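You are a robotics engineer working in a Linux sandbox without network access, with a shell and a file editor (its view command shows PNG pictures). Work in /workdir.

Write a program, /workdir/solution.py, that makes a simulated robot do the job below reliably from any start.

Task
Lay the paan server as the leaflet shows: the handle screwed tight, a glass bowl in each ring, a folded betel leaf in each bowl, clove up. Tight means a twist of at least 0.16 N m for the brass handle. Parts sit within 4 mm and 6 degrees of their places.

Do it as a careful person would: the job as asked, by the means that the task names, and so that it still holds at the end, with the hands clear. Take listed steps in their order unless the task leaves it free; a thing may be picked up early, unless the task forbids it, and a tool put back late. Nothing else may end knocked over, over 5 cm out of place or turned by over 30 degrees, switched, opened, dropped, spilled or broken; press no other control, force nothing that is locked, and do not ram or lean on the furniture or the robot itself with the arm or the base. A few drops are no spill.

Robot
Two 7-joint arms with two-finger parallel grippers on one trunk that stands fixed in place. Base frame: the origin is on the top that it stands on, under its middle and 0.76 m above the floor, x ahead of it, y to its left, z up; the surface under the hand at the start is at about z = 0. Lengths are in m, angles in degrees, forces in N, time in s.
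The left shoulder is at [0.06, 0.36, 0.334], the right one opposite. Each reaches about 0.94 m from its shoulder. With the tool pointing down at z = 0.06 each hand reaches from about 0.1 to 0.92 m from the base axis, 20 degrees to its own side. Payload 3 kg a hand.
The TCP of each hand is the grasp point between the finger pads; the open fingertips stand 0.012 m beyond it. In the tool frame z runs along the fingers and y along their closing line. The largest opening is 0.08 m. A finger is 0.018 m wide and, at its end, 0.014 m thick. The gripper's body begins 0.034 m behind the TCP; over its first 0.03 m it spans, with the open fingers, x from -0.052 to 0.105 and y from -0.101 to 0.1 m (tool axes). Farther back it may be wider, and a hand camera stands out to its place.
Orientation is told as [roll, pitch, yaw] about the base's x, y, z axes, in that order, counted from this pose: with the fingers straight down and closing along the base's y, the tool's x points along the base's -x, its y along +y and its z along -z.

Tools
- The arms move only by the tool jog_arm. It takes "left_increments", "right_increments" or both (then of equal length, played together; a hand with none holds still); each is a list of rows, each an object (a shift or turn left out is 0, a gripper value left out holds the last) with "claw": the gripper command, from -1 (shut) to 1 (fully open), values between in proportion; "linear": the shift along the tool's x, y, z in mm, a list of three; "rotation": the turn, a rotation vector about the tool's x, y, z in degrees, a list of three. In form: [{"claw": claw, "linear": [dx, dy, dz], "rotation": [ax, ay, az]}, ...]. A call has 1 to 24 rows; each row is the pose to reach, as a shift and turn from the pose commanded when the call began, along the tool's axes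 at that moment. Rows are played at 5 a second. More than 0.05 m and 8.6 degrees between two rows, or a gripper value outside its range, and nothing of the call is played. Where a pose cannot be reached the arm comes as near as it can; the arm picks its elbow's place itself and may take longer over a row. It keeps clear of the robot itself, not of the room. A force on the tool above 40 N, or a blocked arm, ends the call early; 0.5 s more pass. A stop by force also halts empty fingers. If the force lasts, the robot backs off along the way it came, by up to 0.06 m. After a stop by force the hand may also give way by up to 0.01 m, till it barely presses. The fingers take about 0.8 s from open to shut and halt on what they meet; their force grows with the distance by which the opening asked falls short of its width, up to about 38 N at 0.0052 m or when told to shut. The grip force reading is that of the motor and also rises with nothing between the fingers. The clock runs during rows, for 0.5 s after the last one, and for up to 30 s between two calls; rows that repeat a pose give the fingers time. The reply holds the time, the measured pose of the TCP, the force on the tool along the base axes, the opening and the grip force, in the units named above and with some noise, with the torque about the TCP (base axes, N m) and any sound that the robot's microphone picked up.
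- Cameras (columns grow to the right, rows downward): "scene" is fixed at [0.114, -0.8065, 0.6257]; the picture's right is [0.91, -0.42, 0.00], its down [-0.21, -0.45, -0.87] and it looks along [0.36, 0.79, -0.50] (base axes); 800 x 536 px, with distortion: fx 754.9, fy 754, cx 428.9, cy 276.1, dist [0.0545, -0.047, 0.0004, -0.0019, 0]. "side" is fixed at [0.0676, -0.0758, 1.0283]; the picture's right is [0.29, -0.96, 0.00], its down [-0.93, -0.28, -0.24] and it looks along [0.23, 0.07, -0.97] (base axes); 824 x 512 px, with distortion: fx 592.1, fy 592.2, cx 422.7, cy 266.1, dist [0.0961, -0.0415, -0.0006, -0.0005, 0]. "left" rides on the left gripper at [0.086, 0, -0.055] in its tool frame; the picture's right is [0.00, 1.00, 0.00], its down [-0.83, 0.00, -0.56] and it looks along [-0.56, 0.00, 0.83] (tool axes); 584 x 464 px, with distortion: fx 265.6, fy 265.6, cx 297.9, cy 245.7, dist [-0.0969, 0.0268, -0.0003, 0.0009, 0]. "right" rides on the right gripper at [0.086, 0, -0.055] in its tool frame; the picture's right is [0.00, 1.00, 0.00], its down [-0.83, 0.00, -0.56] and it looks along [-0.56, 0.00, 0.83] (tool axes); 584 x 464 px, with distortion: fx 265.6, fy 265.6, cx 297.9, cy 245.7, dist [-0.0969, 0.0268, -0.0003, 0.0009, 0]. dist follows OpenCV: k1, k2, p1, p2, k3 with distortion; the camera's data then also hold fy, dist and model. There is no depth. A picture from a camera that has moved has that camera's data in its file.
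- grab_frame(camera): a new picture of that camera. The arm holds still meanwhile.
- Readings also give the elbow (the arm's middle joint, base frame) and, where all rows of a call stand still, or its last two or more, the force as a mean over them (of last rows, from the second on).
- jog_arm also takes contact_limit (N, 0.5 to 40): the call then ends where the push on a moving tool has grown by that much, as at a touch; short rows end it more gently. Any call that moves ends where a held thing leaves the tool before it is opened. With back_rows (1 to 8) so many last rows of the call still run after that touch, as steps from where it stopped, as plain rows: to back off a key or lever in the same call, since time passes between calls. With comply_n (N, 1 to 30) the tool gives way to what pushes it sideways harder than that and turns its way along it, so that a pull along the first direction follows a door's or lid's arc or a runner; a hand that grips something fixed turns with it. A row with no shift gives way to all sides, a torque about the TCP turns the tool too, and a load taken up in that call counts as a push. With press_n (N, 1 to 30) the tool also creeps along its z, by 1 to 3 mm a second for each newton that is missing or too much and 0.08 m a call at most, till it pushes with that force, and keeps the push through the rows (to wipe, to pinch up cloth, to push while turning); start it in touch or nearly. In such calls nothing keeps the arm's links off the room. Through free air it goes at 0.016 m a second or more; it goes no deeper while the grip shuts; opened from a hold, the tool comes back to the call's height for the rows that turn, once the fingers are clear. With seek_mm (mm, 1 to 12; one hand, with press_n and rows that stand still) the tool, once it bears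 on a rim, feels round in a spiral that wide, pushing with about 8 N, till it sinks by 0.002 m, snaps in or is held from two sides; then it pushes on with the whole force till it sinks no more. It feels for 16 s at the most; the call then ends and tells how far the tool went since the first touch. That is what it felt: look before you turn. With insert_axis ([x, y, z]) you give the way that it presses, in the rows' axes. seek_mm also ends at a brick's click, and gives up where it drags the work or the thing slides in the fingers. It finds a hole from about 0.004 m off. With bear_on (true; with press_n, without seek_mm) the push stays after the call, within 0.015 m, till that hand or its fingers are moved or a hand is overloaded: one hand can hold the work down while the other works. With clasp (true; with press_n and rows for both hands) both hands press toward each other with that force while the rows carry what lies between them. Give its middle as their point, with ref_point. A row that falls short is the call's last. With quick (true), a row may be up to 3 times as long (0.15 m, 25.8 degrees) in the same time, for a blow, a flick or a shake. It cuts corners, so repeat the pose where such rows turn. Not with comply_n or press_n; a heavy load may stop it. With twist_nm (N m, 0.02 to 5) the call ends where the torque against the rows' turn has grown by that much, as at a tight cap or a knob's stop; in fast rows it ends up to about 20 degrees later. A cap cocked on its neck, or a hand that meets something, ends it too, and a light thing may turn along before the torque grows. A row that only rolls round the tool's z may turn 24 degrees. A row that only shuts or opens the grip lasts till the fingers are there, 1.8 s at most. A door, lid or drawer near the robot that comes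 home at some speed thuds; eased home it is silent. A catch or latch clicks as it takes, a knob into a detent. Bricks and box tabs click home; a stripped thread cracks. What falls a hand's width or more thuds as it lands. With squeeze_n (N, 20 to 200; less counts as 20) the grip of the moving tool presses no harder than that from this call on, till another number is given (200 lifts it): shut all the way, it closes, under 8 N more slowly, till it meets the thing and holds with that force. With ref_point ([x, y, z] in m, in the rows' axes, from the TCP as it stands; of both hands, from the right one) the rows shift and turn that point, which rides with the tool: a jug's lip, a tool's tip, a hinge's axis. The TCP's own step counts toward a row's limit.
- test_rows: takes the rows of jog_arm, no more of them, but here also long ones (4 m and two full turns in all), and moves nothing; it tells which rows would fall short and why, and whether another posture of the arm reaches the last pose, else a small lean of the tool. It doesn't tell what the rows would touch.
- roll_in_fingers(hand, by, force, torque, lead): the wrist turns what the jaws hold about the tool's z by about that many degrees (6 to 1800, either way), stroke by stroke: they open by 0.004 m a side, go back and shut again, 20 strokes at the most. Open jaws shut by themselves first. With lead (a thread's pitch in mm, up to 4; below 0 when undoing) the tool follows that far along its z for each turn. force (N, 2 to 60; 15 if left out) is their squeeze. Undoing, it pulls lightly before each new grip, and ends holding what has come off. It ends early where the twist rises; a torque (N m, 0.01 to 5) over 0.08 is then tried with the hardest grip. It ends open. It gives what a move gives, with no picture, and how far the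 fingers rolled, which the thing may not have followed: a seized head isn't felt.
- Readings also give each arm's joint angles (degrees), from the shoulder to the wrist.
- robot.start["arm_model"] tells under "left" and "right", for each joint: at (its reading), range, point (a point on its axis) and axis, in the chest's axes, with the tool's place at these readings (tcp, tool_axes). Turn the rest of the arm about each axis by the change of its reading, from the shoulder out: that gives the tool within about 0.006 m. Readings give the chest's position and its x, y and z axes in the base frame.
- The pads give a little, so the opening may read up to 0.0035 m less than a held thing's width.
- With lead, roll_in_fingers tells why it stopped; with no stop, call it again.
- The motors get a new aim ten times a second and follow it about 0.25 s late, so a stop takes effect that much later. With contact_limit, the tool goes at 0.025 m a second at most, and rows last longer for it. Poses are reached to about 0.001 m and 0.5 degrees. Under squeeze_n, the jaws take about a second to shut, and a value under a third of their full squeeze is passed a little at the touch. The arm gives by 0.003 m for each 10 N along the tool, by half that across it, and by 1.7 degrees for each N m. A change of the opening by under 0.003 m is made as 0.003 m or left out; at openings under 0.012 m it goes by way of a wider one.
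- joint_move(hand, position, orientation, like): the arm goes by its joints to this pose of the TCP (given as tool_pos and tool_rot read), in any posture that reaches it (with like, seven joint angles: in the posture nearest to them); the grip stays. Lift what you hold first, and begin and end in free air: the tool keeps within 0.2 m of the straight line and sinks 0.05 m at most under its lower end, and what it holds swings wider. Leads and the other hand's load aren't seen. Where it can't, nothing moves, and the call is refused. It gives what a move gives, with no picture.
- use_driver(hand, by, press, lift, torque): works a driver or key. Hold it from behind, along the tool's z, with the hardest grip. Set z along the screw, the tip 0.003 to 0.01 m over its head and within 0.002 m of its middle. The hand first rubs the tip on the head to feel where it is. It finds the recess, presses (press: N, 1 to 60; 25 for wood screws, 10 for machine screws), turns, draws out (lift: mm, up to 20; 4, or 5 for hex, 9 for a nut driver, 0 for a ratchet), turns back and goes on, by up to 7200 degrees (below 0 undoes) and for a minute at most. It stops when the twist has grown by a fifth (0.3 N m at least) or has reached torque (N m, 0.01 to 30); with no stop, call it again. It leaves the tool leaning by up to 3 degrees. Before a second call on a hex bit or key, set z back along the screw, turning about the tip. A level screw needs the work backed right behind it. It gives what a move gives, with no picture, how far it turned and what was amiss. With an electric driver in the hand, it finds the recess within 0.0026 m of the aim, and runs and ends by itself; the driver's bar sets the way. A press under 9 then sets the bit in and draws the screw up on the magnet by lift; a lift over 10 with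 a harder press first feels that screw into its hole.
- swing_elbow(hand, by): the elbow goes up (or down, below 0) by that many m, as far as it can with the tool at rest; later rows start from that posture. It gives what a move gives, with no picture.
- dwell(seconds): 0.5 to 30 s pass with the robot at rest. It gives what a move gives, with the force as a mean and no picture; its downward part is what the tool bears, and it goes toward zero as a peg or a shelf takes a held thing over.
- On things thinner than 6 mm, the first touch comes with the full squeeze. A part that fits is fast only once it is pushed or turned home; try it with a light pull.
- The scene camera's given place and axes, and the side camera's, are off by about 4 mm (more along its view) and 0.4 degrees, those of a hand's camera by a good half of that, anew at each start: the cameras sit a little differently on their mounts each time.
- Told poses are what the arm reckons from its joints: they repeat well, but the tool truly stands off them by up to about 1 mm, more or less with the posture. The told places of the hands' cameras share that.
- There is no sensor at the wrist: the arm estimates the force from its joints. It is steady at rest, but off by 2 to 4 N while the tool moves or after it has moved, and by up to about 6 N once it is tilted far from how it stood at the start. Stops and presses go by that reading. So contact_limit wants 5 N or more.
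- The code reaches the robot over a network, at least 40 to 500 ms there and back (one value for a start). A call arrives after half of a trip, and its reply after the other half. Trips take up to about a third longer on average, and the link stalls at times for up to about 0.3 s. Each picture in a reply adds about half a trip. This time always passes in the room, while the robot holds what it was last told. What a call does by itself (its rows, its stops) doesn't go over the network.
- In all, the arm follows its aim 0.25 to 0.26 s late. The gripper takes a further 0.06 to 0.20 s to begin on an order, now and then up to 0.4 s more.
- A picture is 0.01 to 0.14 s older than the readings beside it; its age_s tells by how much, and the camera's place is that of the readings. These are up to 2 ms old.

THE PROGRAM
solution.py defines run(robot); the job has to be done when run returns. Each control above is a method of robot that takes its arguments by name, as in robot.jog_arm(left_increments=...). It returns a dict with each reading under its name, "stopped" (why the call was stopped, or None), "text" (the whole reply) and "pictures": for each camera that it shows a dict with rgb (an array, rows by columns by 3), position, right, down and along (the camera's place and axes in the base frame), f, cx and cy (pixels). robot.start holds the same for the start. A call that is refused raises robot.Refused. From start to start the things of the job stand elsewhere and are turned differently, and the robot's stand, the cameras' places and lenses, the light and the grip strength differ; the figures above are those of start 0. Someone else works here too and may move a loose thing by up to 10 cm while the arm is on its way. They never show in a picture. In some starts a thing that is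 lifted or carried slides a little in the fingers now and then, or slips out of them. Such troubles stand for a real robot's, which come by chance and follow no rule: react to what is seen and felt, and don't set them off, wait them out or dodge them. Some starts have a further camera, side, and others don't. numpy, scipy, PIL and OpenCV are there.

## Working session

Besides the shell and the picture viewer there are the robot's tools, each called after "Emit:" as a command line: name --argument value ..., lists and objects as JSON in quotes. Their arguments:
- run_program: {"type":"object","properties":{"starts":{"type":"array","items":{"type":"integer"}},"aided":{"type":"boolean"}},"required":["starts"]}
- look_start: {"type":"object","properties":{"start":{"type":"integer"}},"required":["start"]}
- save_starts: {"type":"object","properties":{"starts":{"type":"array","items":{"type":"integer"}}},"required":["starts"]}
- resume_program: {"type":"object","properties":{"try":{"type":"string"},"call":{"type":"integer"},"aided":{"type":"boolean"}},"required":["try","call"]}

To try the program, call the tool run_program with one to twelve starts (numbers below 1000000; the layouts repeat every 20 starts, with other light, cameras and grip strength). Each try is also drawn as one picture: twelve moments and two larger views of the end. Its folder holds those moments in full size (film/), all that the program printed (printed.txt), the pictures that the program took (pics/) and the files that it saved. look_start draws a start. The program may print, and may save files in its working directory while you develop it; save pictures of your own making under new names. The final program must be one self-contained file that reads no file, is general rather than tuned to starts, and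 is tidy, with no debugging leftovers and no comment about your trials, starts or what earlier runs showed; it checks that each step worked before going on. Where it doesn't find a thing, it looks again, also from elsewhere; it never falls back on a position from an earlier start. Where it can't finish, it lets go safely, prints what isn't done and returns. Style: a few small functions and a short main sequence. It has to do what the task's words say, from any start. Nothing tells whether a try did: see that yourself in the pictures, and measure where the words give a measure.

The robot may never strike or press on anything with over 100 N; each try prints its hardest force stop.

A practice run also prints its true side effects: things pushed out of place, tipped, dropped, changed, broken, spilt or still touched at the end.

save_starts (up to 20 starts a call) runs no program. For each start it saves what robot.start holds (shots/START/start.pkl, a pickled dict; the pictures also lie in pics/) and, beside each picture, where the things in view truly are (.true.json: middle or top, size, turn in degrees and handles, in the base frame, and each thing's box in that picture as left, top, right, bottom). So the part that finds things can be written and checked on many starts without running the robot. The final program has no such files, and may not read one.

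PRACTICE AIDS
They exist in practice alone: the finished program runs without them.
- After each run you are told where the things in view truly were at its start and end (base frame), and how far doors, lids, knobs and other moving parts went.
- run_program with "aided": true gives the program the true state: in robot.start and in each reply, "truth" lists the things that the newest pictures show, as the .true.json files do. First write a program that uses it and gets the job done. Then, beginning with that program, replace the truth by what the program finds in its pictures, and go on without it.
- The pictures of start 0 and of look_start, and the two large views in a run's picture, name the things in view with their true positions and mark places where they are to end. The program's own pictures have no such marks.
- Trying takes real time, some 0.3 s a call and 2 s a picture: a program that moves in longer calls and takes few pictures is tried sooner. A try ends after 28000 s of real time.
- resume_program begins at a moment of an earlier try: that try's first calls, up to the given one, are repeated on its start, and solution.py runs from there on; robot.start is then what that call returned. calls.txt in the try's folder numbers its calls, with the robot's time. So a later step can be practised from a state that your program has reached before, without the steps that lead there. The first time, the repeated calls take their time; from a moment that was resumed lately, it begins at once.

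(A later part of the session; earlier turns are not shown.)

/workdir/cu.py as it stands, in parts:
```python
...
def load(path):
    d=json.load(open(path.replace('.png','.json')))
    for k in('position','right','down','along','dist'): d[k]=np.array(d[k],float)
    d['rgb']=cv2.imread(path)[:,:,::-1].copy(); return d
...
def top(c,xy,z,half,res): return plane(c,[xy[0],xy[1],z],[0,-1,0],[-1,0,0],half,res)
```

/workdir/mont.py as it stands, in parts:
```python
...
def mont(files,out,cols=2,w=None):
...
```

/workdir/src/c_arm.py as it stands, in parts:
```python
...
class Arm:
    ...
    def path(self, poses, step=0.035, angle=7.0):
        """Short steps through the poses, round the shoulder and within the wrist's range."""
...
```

```bash
cd /workdir; ls; ls runs; cat src/a_geo.py; cat src/c_arm.py
```

```text
cu.py
ex1.py
ex2.py
ex3.py
ex4.py
ex5.py
ex6.py
lib0.py
mont.py
pics
runs
shots
solution.py
src
start0
summ.py
summ.txt
v
002_start0
003_start0
004_start0
005_start0
006_start0
007_start0
008_start0
009_start1
009_start10
009_start12
009_start13
009_start14
009_start15
009_start19
009_start3
009_start5
009_start6
009_start7
009_start8
"""Lay the paan server: screw on the handle, seat three bowls, put a leaf in each.

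Lengths are in m and angles in degrees. A pose is a 4 x 4 matrix in the base frame;
a part's own frame has its origin under its middle and z along its upright axis.
"""
import itertools
from collections import namedtuple

import cv2
import numpy as np
from scipy import ndimage
from scipy.optimize import least_squares, minimize
from scipy.spatial.transform import Rotation

# Sizes of the things.
BOARD_TOP = 0.008
PLATE_RADIUS, PLATE_TOP = 0.112, 0.016
RING_SPREAD, RING_INNER, RING_OUTER, RING_TOP = 0.062, 0.0385, 0.042, 0.032
STUD_TOP, THREAD_TOP, HANDLE_SEAT, THREAD_PITCH = 0.032, 0.024, 0.019, 1.25
HANDLE_LENGTH, KNOB_RADIUS, KNOB_MIDDLE = 0.125, 0.014, 0.113
BOWL_RADIUS, BOWL_HEIGHT, BOWL_SLANT = 0.048, 0.054, 12.5
CUP_RADIUS, CUP_HEIGHT = 0.036, 0.04
LEAF_RADIUS, LEAF_WAIST, LEAF_TOP, CLOVE_TOP = 0.025, 0.008, 0.018, 0.025

# The hand: its axes when it points down, and its camera in the tool frame.
DOWN = np.diag([-1.0, 1.0, -1.0])
CAMERA_AT = np.array([0.086, 0.0, -0.055])
CAMERA_ALONG = np.array([-0.563, 0.0, 0.826])


class Setback(Exception):
    """A step did not work; the scene has to be looked at again."""


# ---------------------------------------------------------------- geometry

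def turn(yaw=0.0, pitch=0.0, roll=0.0):
    return Rotation.from_euler("xyz", [roll, pitch, yaw], degrees=True).as_matrix()


def frame(place=(0, 0, 0), axes=np.eye(3)):
    pose = np.eye(4)
    pose[:3, :3], pose[:3, 3] = axes, place
    return pose


def tool(place, yaw=0.0, pitch=0.0, roll=0.0):
    return frame(place, turn(yaw, pitch, roll) @ DOWN)


def nudge(values):
    """The small motion given by a shift in mm and a rotation vector."""
    values = np.asarray(values, float)
    return frame(values[:3] / 1000, cv2.Rodrigues(np.radians(values[3:]))[0])


def inverse(pose):
    return np.linalg.inv(pose)


def carried(pose, points):
    return np.asarray(points) @ pose[:3, :3].T + pose[:3, 3]


def raised(pose, by):
    return frame(pose[:3, 3] + [0, 0, by], pose[:3, :3])


def at_least(pose, height):
    return raised(pose, max(0.0, height - pose[2, 3]))


def wrap(angle, period=360):
    return (angle + period / 2) % period - period / 2


def bearing(vector):
    return np.degrees(np.arctan2(vector[1], vector[0]))


def tilt(pose):
    return np.degrees(np.arccos(np.clip(pose[2, 2], -1, 1)))


def apart(a, b):
    """The level distance between two poses."""
    return np.linalg.norm(a[:2, 3] - b[:2, 3])


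def gap(a, b):
    """The distance and the angle between two poses."""
    cosine = (np.trace(a[:3, :3].T @ b[:3, :3]) - 1) / 2
    return np.linalg.norm(a[:3, 3] - b[:3, 3]), np.degrees(np.arccos(np.clip(cosine, -1, 1)))


def close(a, b, distance, angle):
    return bool(np.all(np.array(gap(a, b)) <= [distance, angle]))


def circle(radius, height=0.0, count=24):
    angles = np.arange(count) * 2 * np.pi / count
    return np.c_[radius * np.cos(angles), radius * np.sin(angles), np.full(count, height)]


def block(xs, ys, zs, step=0.012):
    """Points over the faces of a box."""
    sides = [np.linspace(a, b, int(abs(b - a) / step) + 2) for a, b in (xs, ys, zs)]
    points = np.array(list(itertools.product(*sides)))
    ends = np.array([xs, ys, zs]).T
    return points[(np.isclose(points, ends[0]) | np.isclose(points, ends[1])).any(1)]


def ring_seats(server):
    """The three places of the bowls, with x pointing away from the handle."""
    seat = frame([RING_SPREAD, 0, PLATE_TOP])
    return [server @ frame(axes=turn(yaw)) @ seat for yaw in (0, 120, 240)]


def aimed(point, distance, yaw, pitch):
    """The tool pose whose camera looks at a point from that far away."""
    axes = turn(yaw, pitch) @ DOWN
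    return frame(point - axes @ (CAMERA_AT + distance * CAMERA_ALONG), axes)


# ---------------------------------------------------------------- the arms

class Arm:
    """One arm with its gripper and camera."""

    MAX_CALLS = 700

    def __init__(self, robot, hand):
        self.robot, self.hand, self.calls = robot, hand, 0
        self.side = 1 if hand == "left" else -1
        self.shoulder = np.add(robot.start["chest position"],
                               robot.start["arm_model"][hand]["point"][0])
        self.rest = tool([0.34, 0.62 * self.side, 0.36], 20 * self.side)
        self.mount = np.eye(4)
        self.read(robot.start)

    def read(self, reply):
        roll, pitch, yaw = reply[self.hand + "_tool_rot"]
        self.pose = tool(reply[self.hand + "_tool_pos"], yaw, pitch, roll)
        self.opening = reply[self.hand + "_grip_width"]
        self.squeeze = reply[self.hand + "_grasp_force"]
        self.joints = reply[self.hand + "_joint angles"]

    def call(self, name, **arguments):
        self.calls += 1
        if self.calls > self.MAX_CALLS:
            raise TimeoutError("the job takes too many moves")
        reply = getattr(self.robot, name)(**arguments)
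        self.read(reply)
        return reply

    def look(self):
        picture = self.robot.grab_frame(camera=self.hand)["pictures"][self.hand]
        return View(picture, self)

    def polar(self, pose):
        """Bearing, radius and height about the shoulder, and the wrist's turn from mid range."""
        offset = pose[:2, 3] - self.shoulder[:2]
        twist = wrap(bearing(pose[:, 1]) - 90 - bearing(offset) + 45 * self.side)
        return np.array([bearing(offset), np.linalg.norm(offset), pose[2, 3], twist])

    def strain(self, pose):
        """0 for a pose well within the arm's reach, 1 at its limit."""
        along = pose[:3, 2]
        flange = pose[:3, 3] - 0.207 * along - self.shoulder
        axial = flange @ along
        stretch = np.hypot(np.linalg.norm(flange - axial * along) - 0.088, axial)
        twist = abs(self.polar(pose)[3])
        return max(0.0, (0.29 - stretch) / 0.06, (stretch - 0.63) / 0.07, (twist - 125) / 30)

    def path(self, poses, step=0.035, angle=7.0):
        """Short steps through the poses, round the shoulder and within the wrist's range."""
        steps = []
        for a, b in zip(poses, poses[1:]):
            first, change = self.polar(a), self.polar(b) - self.polar(a)
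            swing = change[0] + change[3]
            lean = Rotation.from_matrix((turn(swing) @ a[:3, :3]).T @ b[:3, :3]).as_rotvec()
            arc = np.radians(change[0]) * (first[1] + max(change[1], 0))
            count = int(max(np.linalg.norm([arc, change[1], change[2]]) / step,
                            (abs(swing) + np.degrees(np.linalg.norm(lean))) / angle) + 0.999)
            for part in np.arange(1, count + 1) / max(count, 1):
                around, radius, height, _ = first + part * change
                place = turn(around) @ [radius, 0, height] + self.shoulder * [1, 1, 0]
                axes = turn(part * swing) @ a[:3, :3] @ cv2.Rodrigues(part * lean)[0]
                steps.append(frame(place, axes))
        return steps

    def rows(self, poses, opening=None):
        rows = []
        for pose in poses:
            step = inverse(self.pose) @ pose
            rotation = Rotation.from_matrix(step[:3, :3]).as_rotvec(degrees=True)
            rows.append({"linear": (1000 * step[:3, 3]).tolist(), "rotation": rotation.tolist()})
            if opening is not None:
                rows[-1]["claw"] = float(np.clip(opening / 0.04 - 1, -1, 1))
        return {self.hand + "_increments": rows}

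    def reaches(self, *poses):
        steps = self.path([self.pose, *poses], 0.15, 45)
        if len(steps) > 24:
            steps = self.path([self.pose, *poses], 0.4, 100)[:24]
        try:
            return not steps or "short" not in self.robot.test_rows(**self.rows(steps))["text"]
        except self.robot.Refused:
            return False

    def move(self, *poses, step=0.035, opening=None):
        """Go through the poses; not to arrive is a setback."""
        steps = self.path([self.pose, *poses], step) or [poses[-1]]
        for start in range(0, len(steps), 24):
            stretch = steps[start:start + 24]
            stopped = self.call("jog_arm", **self.rows(stretch, opening))["stopped"]
            if stopped or not close(self.pose, stretch[-1], 0.012, 5):
                raise Setback(f"the {self.hand} hand did not get there ({stopped})")
        if not close(self.pose, poses[-1], 0.002, 1):
            self.call("jog_arm", **self.rows(poses[-1:]))

    def feel(self, pose, limit=6.0, step=0.004):
        """Go slowly toward a pose nearby; True if something was touched on the way."""
        steps = self.path([self.pose, pose], max(step, gap(self.pose, pose)[0] / 22))[:24]
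        return bool(steps and self.call("jog_arm", contact_limit=limit, **self.rows(steps))["stopped"])

    def grip(self, opening):
        self.call("jog_arm", **{self.hand + "_increments": [{"claw": opening / 0.04 - 1}]})
```

```bash
cd /workdir; cat src/dev.py; cat src/collect.py; cat mont.py; cat cu.py; ls runs/009_start1 runs/009_start1/pics
```

```text
# ---- dev only
import pickle as _pk, time as _time
_LOG=[]
class _Spy:
    def __init__(s,r): s.r=r; s.start=r.start; s.Refused=r.Refused; s.n=0; s.last=dict(r.start); s.truth=r.start.get('truth'); s.t0=_time.time()
    def __getattr__(s,name):
        f=getattr(s.r,name)
        def g(**kw):
            s.n+=1
            if s.n>700: raise SystemExit('dev call budget')
            r=f(**kw)
            if name=='grab_frame':
                import traceback
                h=kw['camera']; s.truth=r.get('truth')
                _LOG.append(dict(hand=h,call=s.n,clock=s.last['clock'],truth=r.get('truth'),pos=s.last.get(h+'_tool_pos'),rot=s.last.get(h+'_tool_rot'),opening=s.last.get(h+'_grip_width'),
                    tag=getattr(_Spy,'tag',None),stack=[x.name for x in traceback.extract_stack()[-7:-1]],cam={k:v for k,v in r['pictures'][h].items() if k!='rgb'}))
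                _pk.dump(_LOG,open('views.pkl','wb'))
            elif name=='test_rows':
                if 'short' in r['text']: print('   test:',r['text'][:230])
            else:
                s.last=r
                extra=[l for l in r['text'].split('\n') if not l.startswith(('left_','right_','chest','clock','strokes','left joints','right joints')) and 'changed by as much' not in l]
                if extra: print('   call',s.n,'t',r['clock'],str(extra)[:230])
            return r
        return g
_run=run
def run(robot):
    global _SPY
    _SPY=_Spy(robot); _run(_SPY)
class View:
    def __init__(s,p,a): pass
def things(n): return [t for t in _SPY.start['truth'] if t['name']==n]
def go(a,T,opening=None):
    h=max(0.2,a.pose[2,3],T[2,3]); a.move(at_least(a.pose,h),at_least(T,h),T,opening=opening)
def run(robot):
    L,R=Arm(robot,'left'),Arm(robot,'right')
    def shot(a,T,tag,opening=None):
        h=max(0.2,a.pose[2,3],T[2,3])
        if not a.reaches(at_least(a.pose,h),at_least(T,h),T): print('skip',tag,a.hand,round(a.strain(T),2),a.polar(T).round(2)); return
        try: go(a,T,opening)
        except Setback as e: print('SETBACK',tag,e,a.joints)
        _Spy.tag=tag; a.look()
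    S=np.array(things('paan server')[0]['centre']);H=np.array(things('brass handle')[0]['centre']) if things('brass handle') else None
    for a in (L,R): a.move(at_least(a.pose,0.33))
    for a in sorted((L,R),key=lambda a:a.side*a.pose[1,3]): go(a,tool([0.38,0.03+0.18*a.side,0.33],0,34))
    truth={}
    for a in (L,R):
        _Spy.tag='over';a.look()
        for t in _SPY.truth+robot.start['truth']: truth[t['name'],tuple(t.get('centre',()))]=t
    allof=lambda n:[t for t in truth.values() if t['name']==n]
    H=np.array(allof('brass handle')[0]['centre'])
    go(R,R.rest)
    leaves=allof('folded betel leaf');bowls=allof('glass serving bowl')
    for a in (L,R):
        b=bearing(S-a.shoulder)
        for d in (70,0,-70):
            T=min((aimed(S+[0,0,0.01],0.24,b+d*a.side,p) for p in (10,20,0,30)),key=a.strain); shot(a,T,'cal',0.08)
        for t in leaves:
            F=np.array(t['centre'])
            if (a is R)!=(np.linalg.norm((F-R.shoulder)[:2])>0.37): continue
            b=bearing(F-a.shoulder)
            def ok(T):
                q=carried(inverse(T),H*[1,1,0]+[0,0,0.13]); return T[2,3]>0.15 or np.hypot(q[0],q[1])>0.13 or (q[0]<-0.075)
            for d in (45,-45):
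                c=[T for T in (aimed(F,D,b+d*a.side,p) for D in(0.17,0.24) for p in (5,15,-5)) if ok(T)]
                shot(a,min(c,key=lambda T:max(0.6,a.strain(T))),'leaf',0.08)
            c=[T for T in (tool(F+[0,0,0.04],t['yaw']+30+60*k,-12) for k in range(6)) if ok(T) and a.strain(T)<1 and F[0]<S[0]+0.1]
            if c: shot(a,min(c,key=lambda T:gap(T,a.pose)[1]),'leafhover',0.054)
        for t in bowls:
            B=np.array(t['centre'])*[1,1,0]
            if (a is L)!=(np.linalg.norm((B-L.shoulder)[:2])>0.36): continue
            y=np.random.uniform(-30,10)
            shot(a,frame(B,turn(y))@tool([0,-0.044,0.097],0,0,12.5),'bowlhover',0.03)
        if a is L: go(L,L.rest)
    shot(R,tool(H*[1,1,0]+[0,0,0.165],0),'handlehover',0.06)
    print('joints',L.joints,R.joints)
import sys,cv2,numpy as np
def mont(files,out,cols=2,w=None):
    ims=[cv2.imread(f) if isinstance(f,str) else f for f in files]
    if w: ims=[cv2.resize(i,(w,int(i.shape[0]*w/i.shape[1])),interpolation=cv2.INTER_AREA if w<i.shape[1] else cv2.INTER_CUBIC) for i in ims]
    H=max(i.shape[0] for i in ims);W=max(i.shape[1] for i in ims)
    rows=(len(ims)+cols-1)//cols
    M=np.zeros((rows*H,cols*W,3),np.uint8)
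    for k,i in enumerate(ims):
        M[k//cols*H:k//cols*H+i.shape[0],k%cols*W:k%cols*W+i.shape[1]]=i
        if isinstance(files[k],str):
            cv2.putText(M,files[k][-34:],(k%cols*W+3,k//cols*H+12),0,0.4,(0,255,255),1)
    cv2.imwrite(out,M)
if __name__=='__main__':
    mont(sys.argv[4:],sys.argv[1],int(sys.argv[2]),int(sys.argv[3]) or None)
import json,cv2,numpy as np
from mont import mont
def load(path):
    d=json.load(open(path.replace('.png','.json')))
    for k in('position','right','down','along','dist'): d[k]=np.array(d[k],float)
    d['rgb']=cv2.imread(path)[:,:,::-1].copy(); return d
def proj(c,P):
    P=np.asarray(P,float)-c['position']
    z=P@c['along'];x=P@c['right']/z;y=P@c['down']/z
    k1,k2,p1,p2,k3=c['dist'];r=x*x+y*y;g=1+k1*r+k2*r*r+k3*r**3
    return np.stack([c['cx']+c['f']*(x*g+2*p1*x*y+p2*(r+2*x*x)),c['cy']+c['fy']*(y*g+p1*(r+2*y*y)+2*p2*x*y)],-1)
def plane(c,o,u,v,half,res):
    g=np.arange(-half,half+res/2,res)
    P=np.asarray(o,float)+g[None,:,None]*np.asarray(u,float)+g[:,None,None]*np.asarray(v,float)
    m=proj(c,P).astype(np.float32)
    return cv2.remap(c['rgb'],m[...,0],m[...,1],cv2.INTER_CUBIC)[:,:,::-1].copy()
def grid(im,res,step=0.01,col=(255,255,0)):
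    n=im.shape[0];c=n//2;o=im.copy()
    for k in range(-50,51):
        p=int(round(c+k*step/res))
        if 0<=p<n:
            cc=(0,0,255) if k==0 else col
            cv2.line(o,(p,0),(p,n),cc,1);cv2.line(o,(0,p),(n,p),cc,1)
    im=cv2.addWeighted(im,0.7,o,0.3,0)
    for k in range(-50,51,2):
        p=int(round(c+k*step/res))
        if 0<=p<n:
            cv2.putText(im,str(int(round(k*step*1000))),(p-8,10),0,0.33,(0,255,255),1);cv2.putText(im,str(int(round(-k*step*1000))),(0,p+3),0,0.33,(0,255,255),1)
    return im
def top(c,xy,z,half,res): return plane(c,[xy[0],xy[1],z],[0,-1,0],[-1,0,0],half,res)
runs/009_start1:
calls.txt
film
film.png
pics
printed.txt
solution.py
views.pkl

runs/009_start1/pics:
000_left.json
000_left.png
000_right.json
000_right.png
000_scene.json
000_scene.png
000_side.json
000_side.png
006_left.json
006_left.png
007_right.json
007_right.png
014_left.json
014_left.png
017_left.json
017_left.png
021_left.json
021_left.png
025_left.json
025_left.png
029_left.json
029_left.png
034_left.json
034_left.png
038_left.json
038_left.png
041_left.json
041_left.png
045_left.json
045_left.png
048_left.json
048_left.png
053_left.json
053_left.png
057_left.json
057_left.png
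064_right.json
064_right.png
068_right.json
068_right.png
071_right.json
071_right.png
076_right.json
076_right.png
080_right.json
080_right.png
083_right.json
083_right.png
```

```bash
cd /workdir; cat > data.py <<'E'
import pickle,glob,cv2,numpy as np,os,json
def views(run):
    L=pickle.load(open(f'{run}/views.pkl','rb'))
    fs=sorted(f for f in glob.glob(f'{run}/pics/*.png') if not os.path.basename(f).startswith('000'))
    assert len(fs)==len(L),(run,len(fs),len(L))
    for v,f in zip(L,fs):
        v['file']=f; v['run']=run
    return L
def pic(v):
    p=dict(v['cam']); p['rgb']=cv2.imread(v['file'])[:,:,::-1].copy(); return p
RUNS=sorted(glob.glob('runs/009_*'),key=lambda s:int(s.split('start')[1]))
E
python3 -c "
from data import *
from mont import mont
L=views(RUNS[0]); print(L[0]['cam']); print(L[0]['truth'][:4])
fs=[v['file'] for r in RUNS[:6] for v in views(r) if v['tag']=='over']
mont(fs,'v/a.png',4,480)
from collections import Counter
print(Counter(v['tag'] for r in RUNS for v in views(r)))
"
```

```text
{'position': array([0.3396, 0.2096, 0.4235]), 'right': array([-8.e-04,  1.e+00, -8.e-04]), 'down': array([1.0e+00, 9.0e-04, 4.9e-03]), 'along': array([ 4.9e-03, -8.0e-04, -1.0e+00]), 'f': 265.6, 'cx': 297.9, 'cy': 245.7, 'fy': 265.6, 'dist': array([-0.0969,  0.0268, -0.0003,  0.0009,  0.    ]), 'model': 'radial', 'age_s': 0.114}
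[{'name': 'paan server', 'centre': [0.255, 0.005, 0.016], 'size': [0.224, 0.224, 0.032], 'yaw': -90.0, 'tilt': 0, 'foot_top_z': [0.0, 0.032]}, {'name': 'glass serving bowl', 'centre': [0.187, 0.2, 0.035], 'size': [0.096, 0.095, 0.054], 'yaw': -90.0, 'tilt': 0, 'foot_top_z': [0.008, 0.062]}, {'name': 'folded betel leaf', 'centre': [0.13, -0.153, 0.015], 'size': [0.042, 0.044, 0.025], 'yaw': 174.0, 'tilt': 21, 'foot_top_z': [-0.004, 0.035]}, {'name': 'glass serving bowl', 'centre': [0.305, 0.2, 0.035], 'size': [0.096, 0.095, 0.054], 'yaw': -50.0, 'tilt': 0, 'foot_top_z': [0.008, 0.062]}]
Counter({'cal': 72, 'leaf': 63, 'bowlhover': 34, 'leafhover': 28, 'over': 24, 'handlehover': 12})
```

View /workdir/v/a.png

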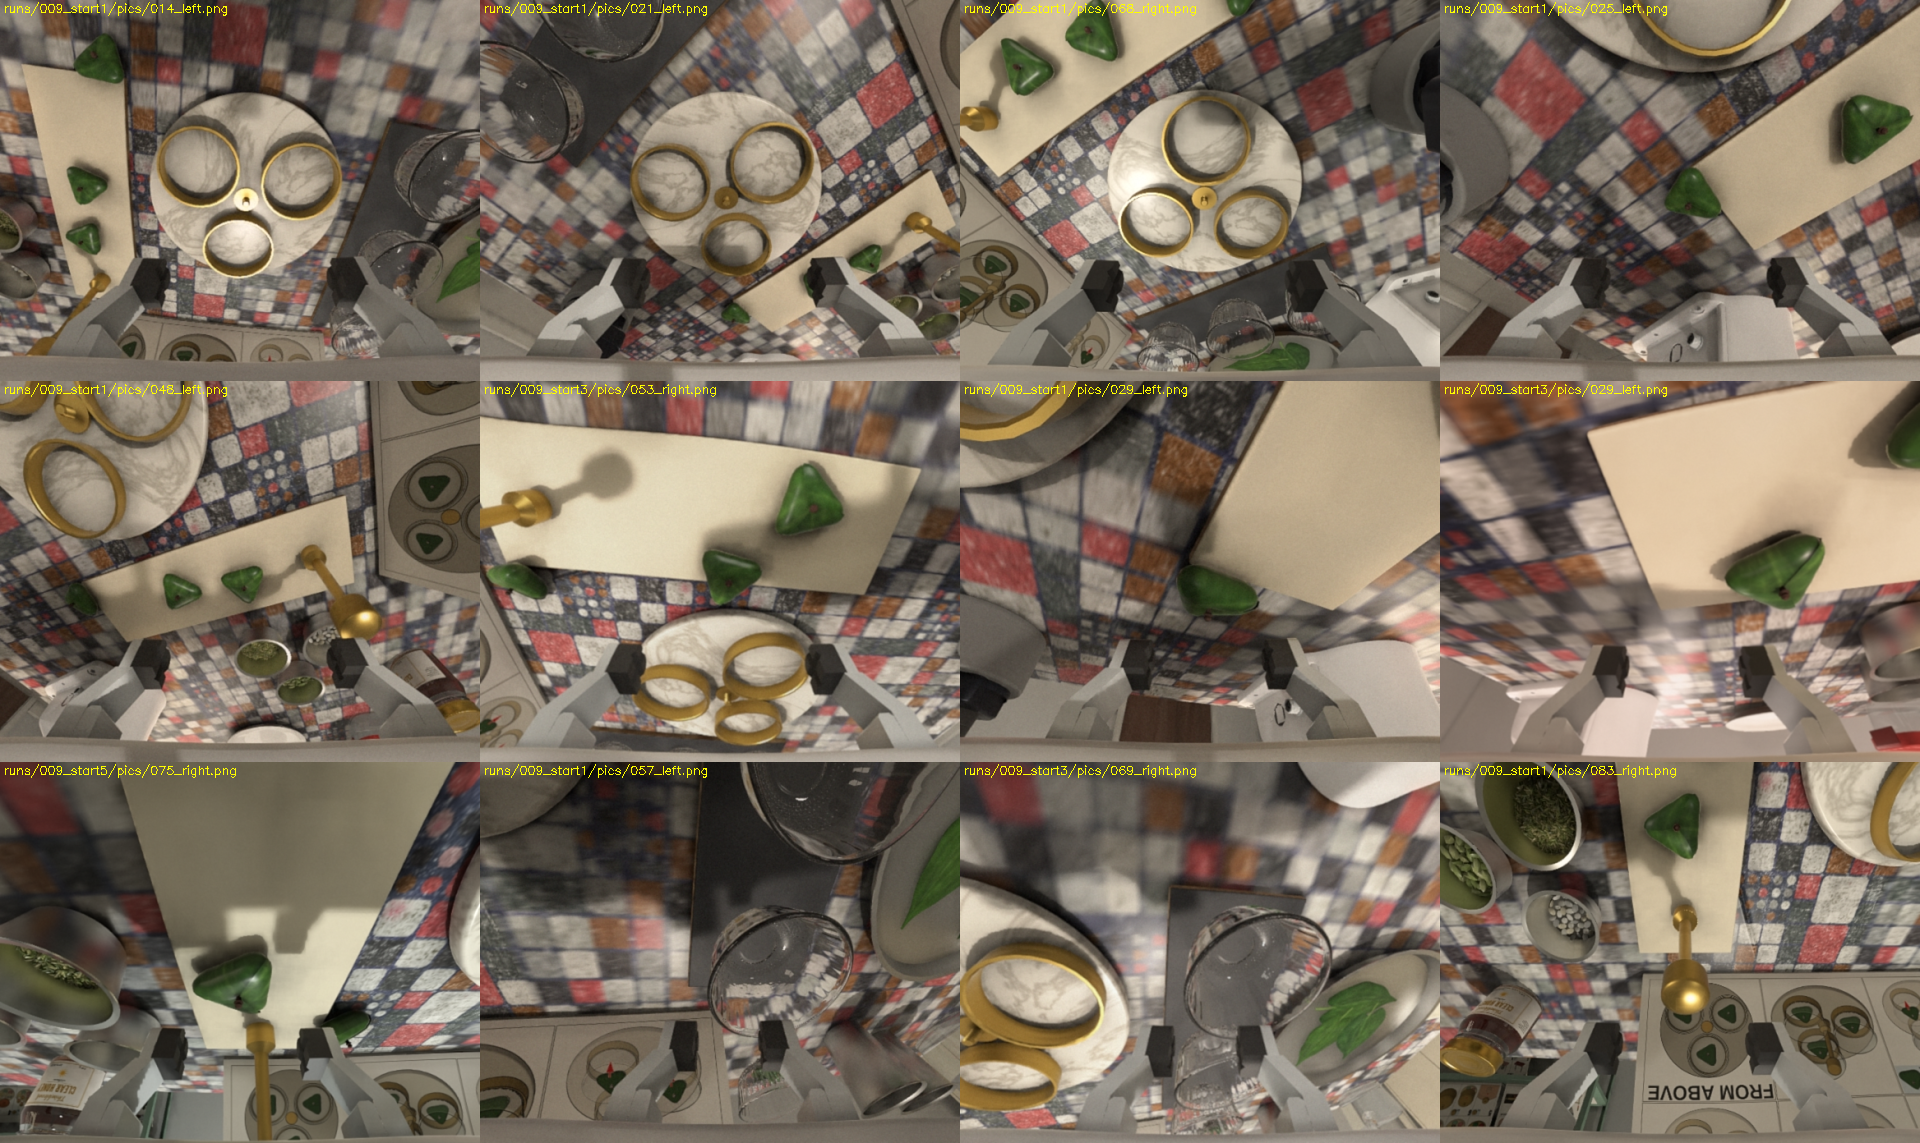

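```bash
cd /workdir; python3 -c "
from data import *
from mont import mont
A=[v for r in RUNS for v in views(r)]
g=lambda t:[v['file'] for v in A if v['tag']==t]
mont(g('cal')[:6:2]+g('leaf')[:12:4]+g('leafhover')[:9:3]+g('bowlhover')[:8:4]+g('handlehover')[:1],'v/a.png',4,480)
"
```

```text
(no output)
```

View /workdir/v/a.png

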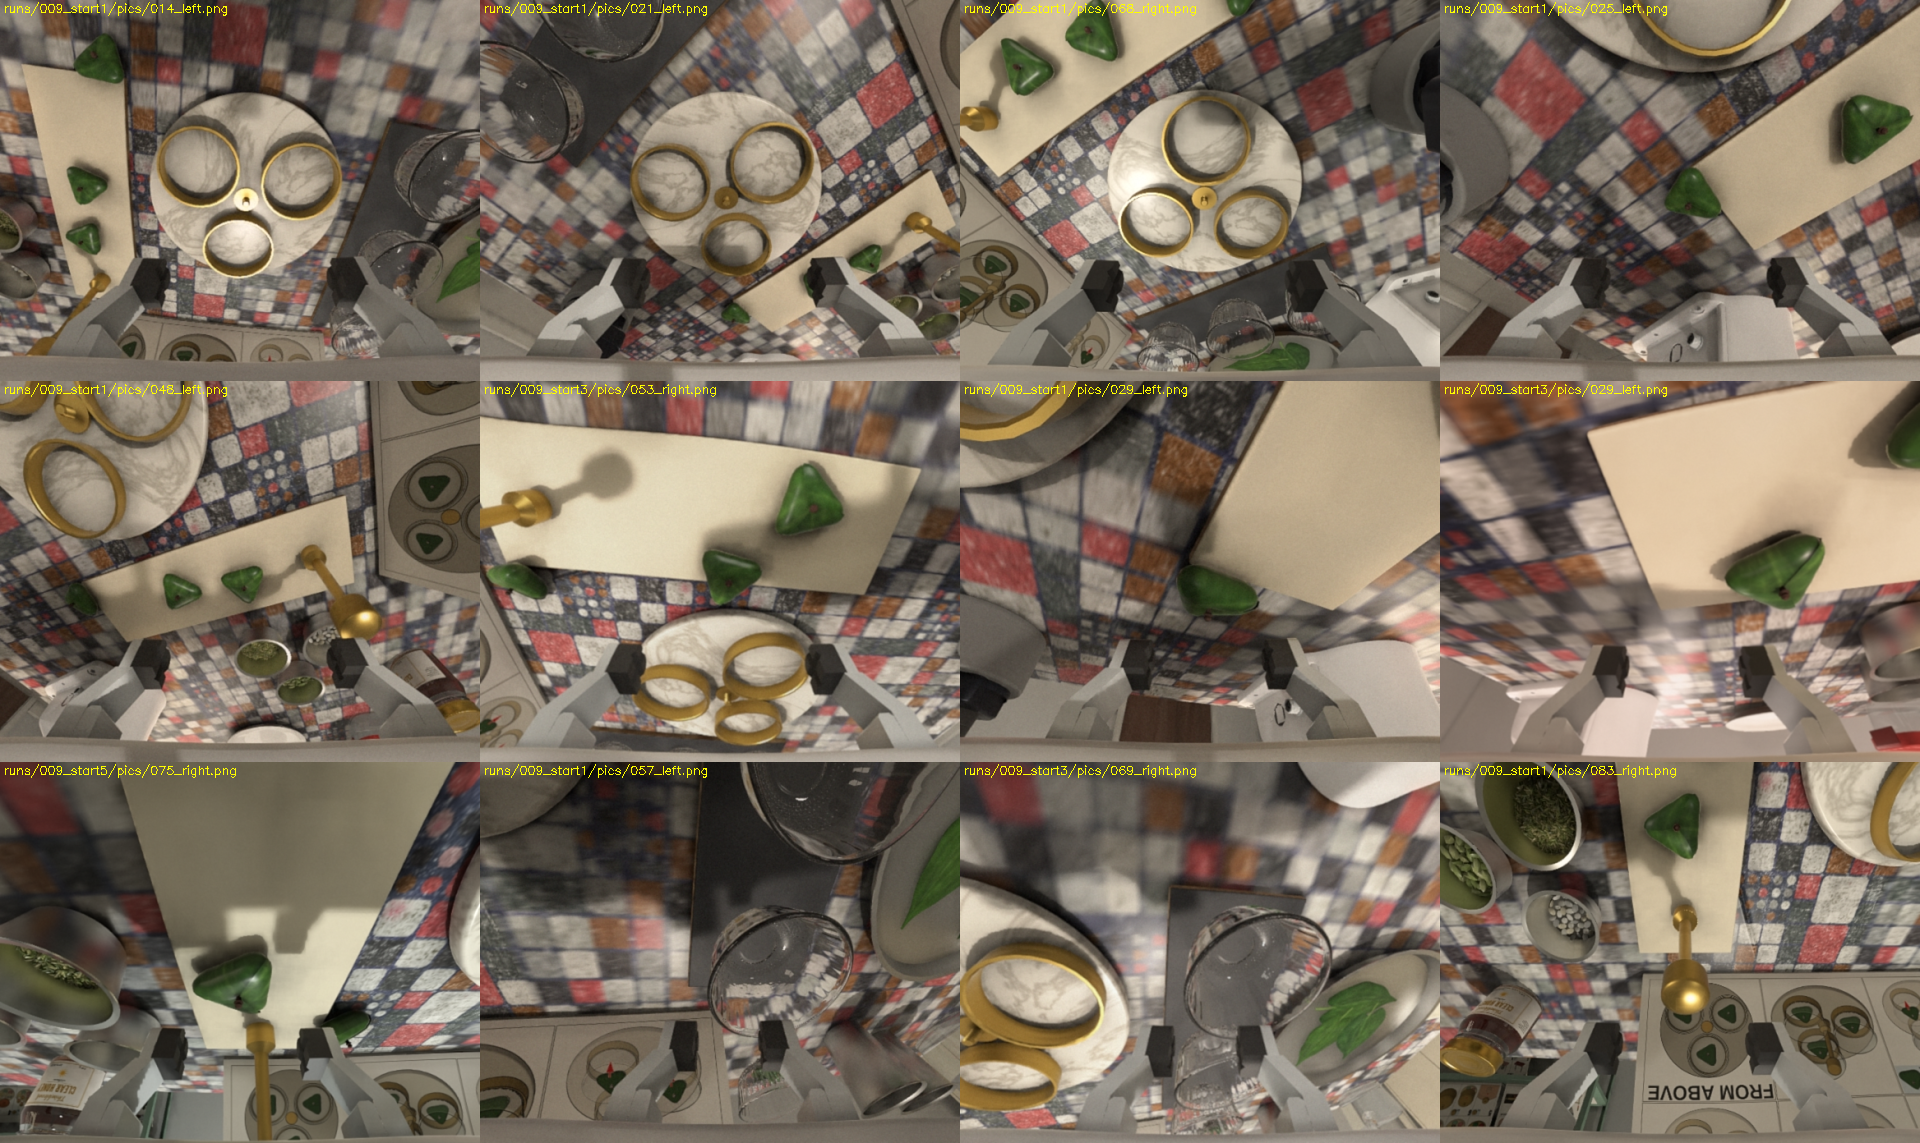

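```bash
cd /workdir; cat > t1.py <<'E'
from data import *
from mont import mont
import cu
A=[v for r in RUNS for v in views(r)]
ims=[]
for tag,hand,n,st in(('over','left',16,2),('bowlhover',None,16,2)):
    o=[]
    for v in A:
        if v['tag']!=tag or (hand and v['hand']!=hand): continue
        p=pic(v)
        B=[t for t in v['truth'] if t['name']=='glass serving bowl']
        if tag=='bowlhover': B=[min(B,key=lambda t:np.linalg.norm(np.subtract(t['centre'],v['pos'])))]
        for t in B: o.append(cu.top(p,t['centre'],0.061,0.06,0.0005))
    ims+=o[::st][:n]
mont(ims,'v/a.png',8)
E
python3 t1.py
```

```text
(no output)
```

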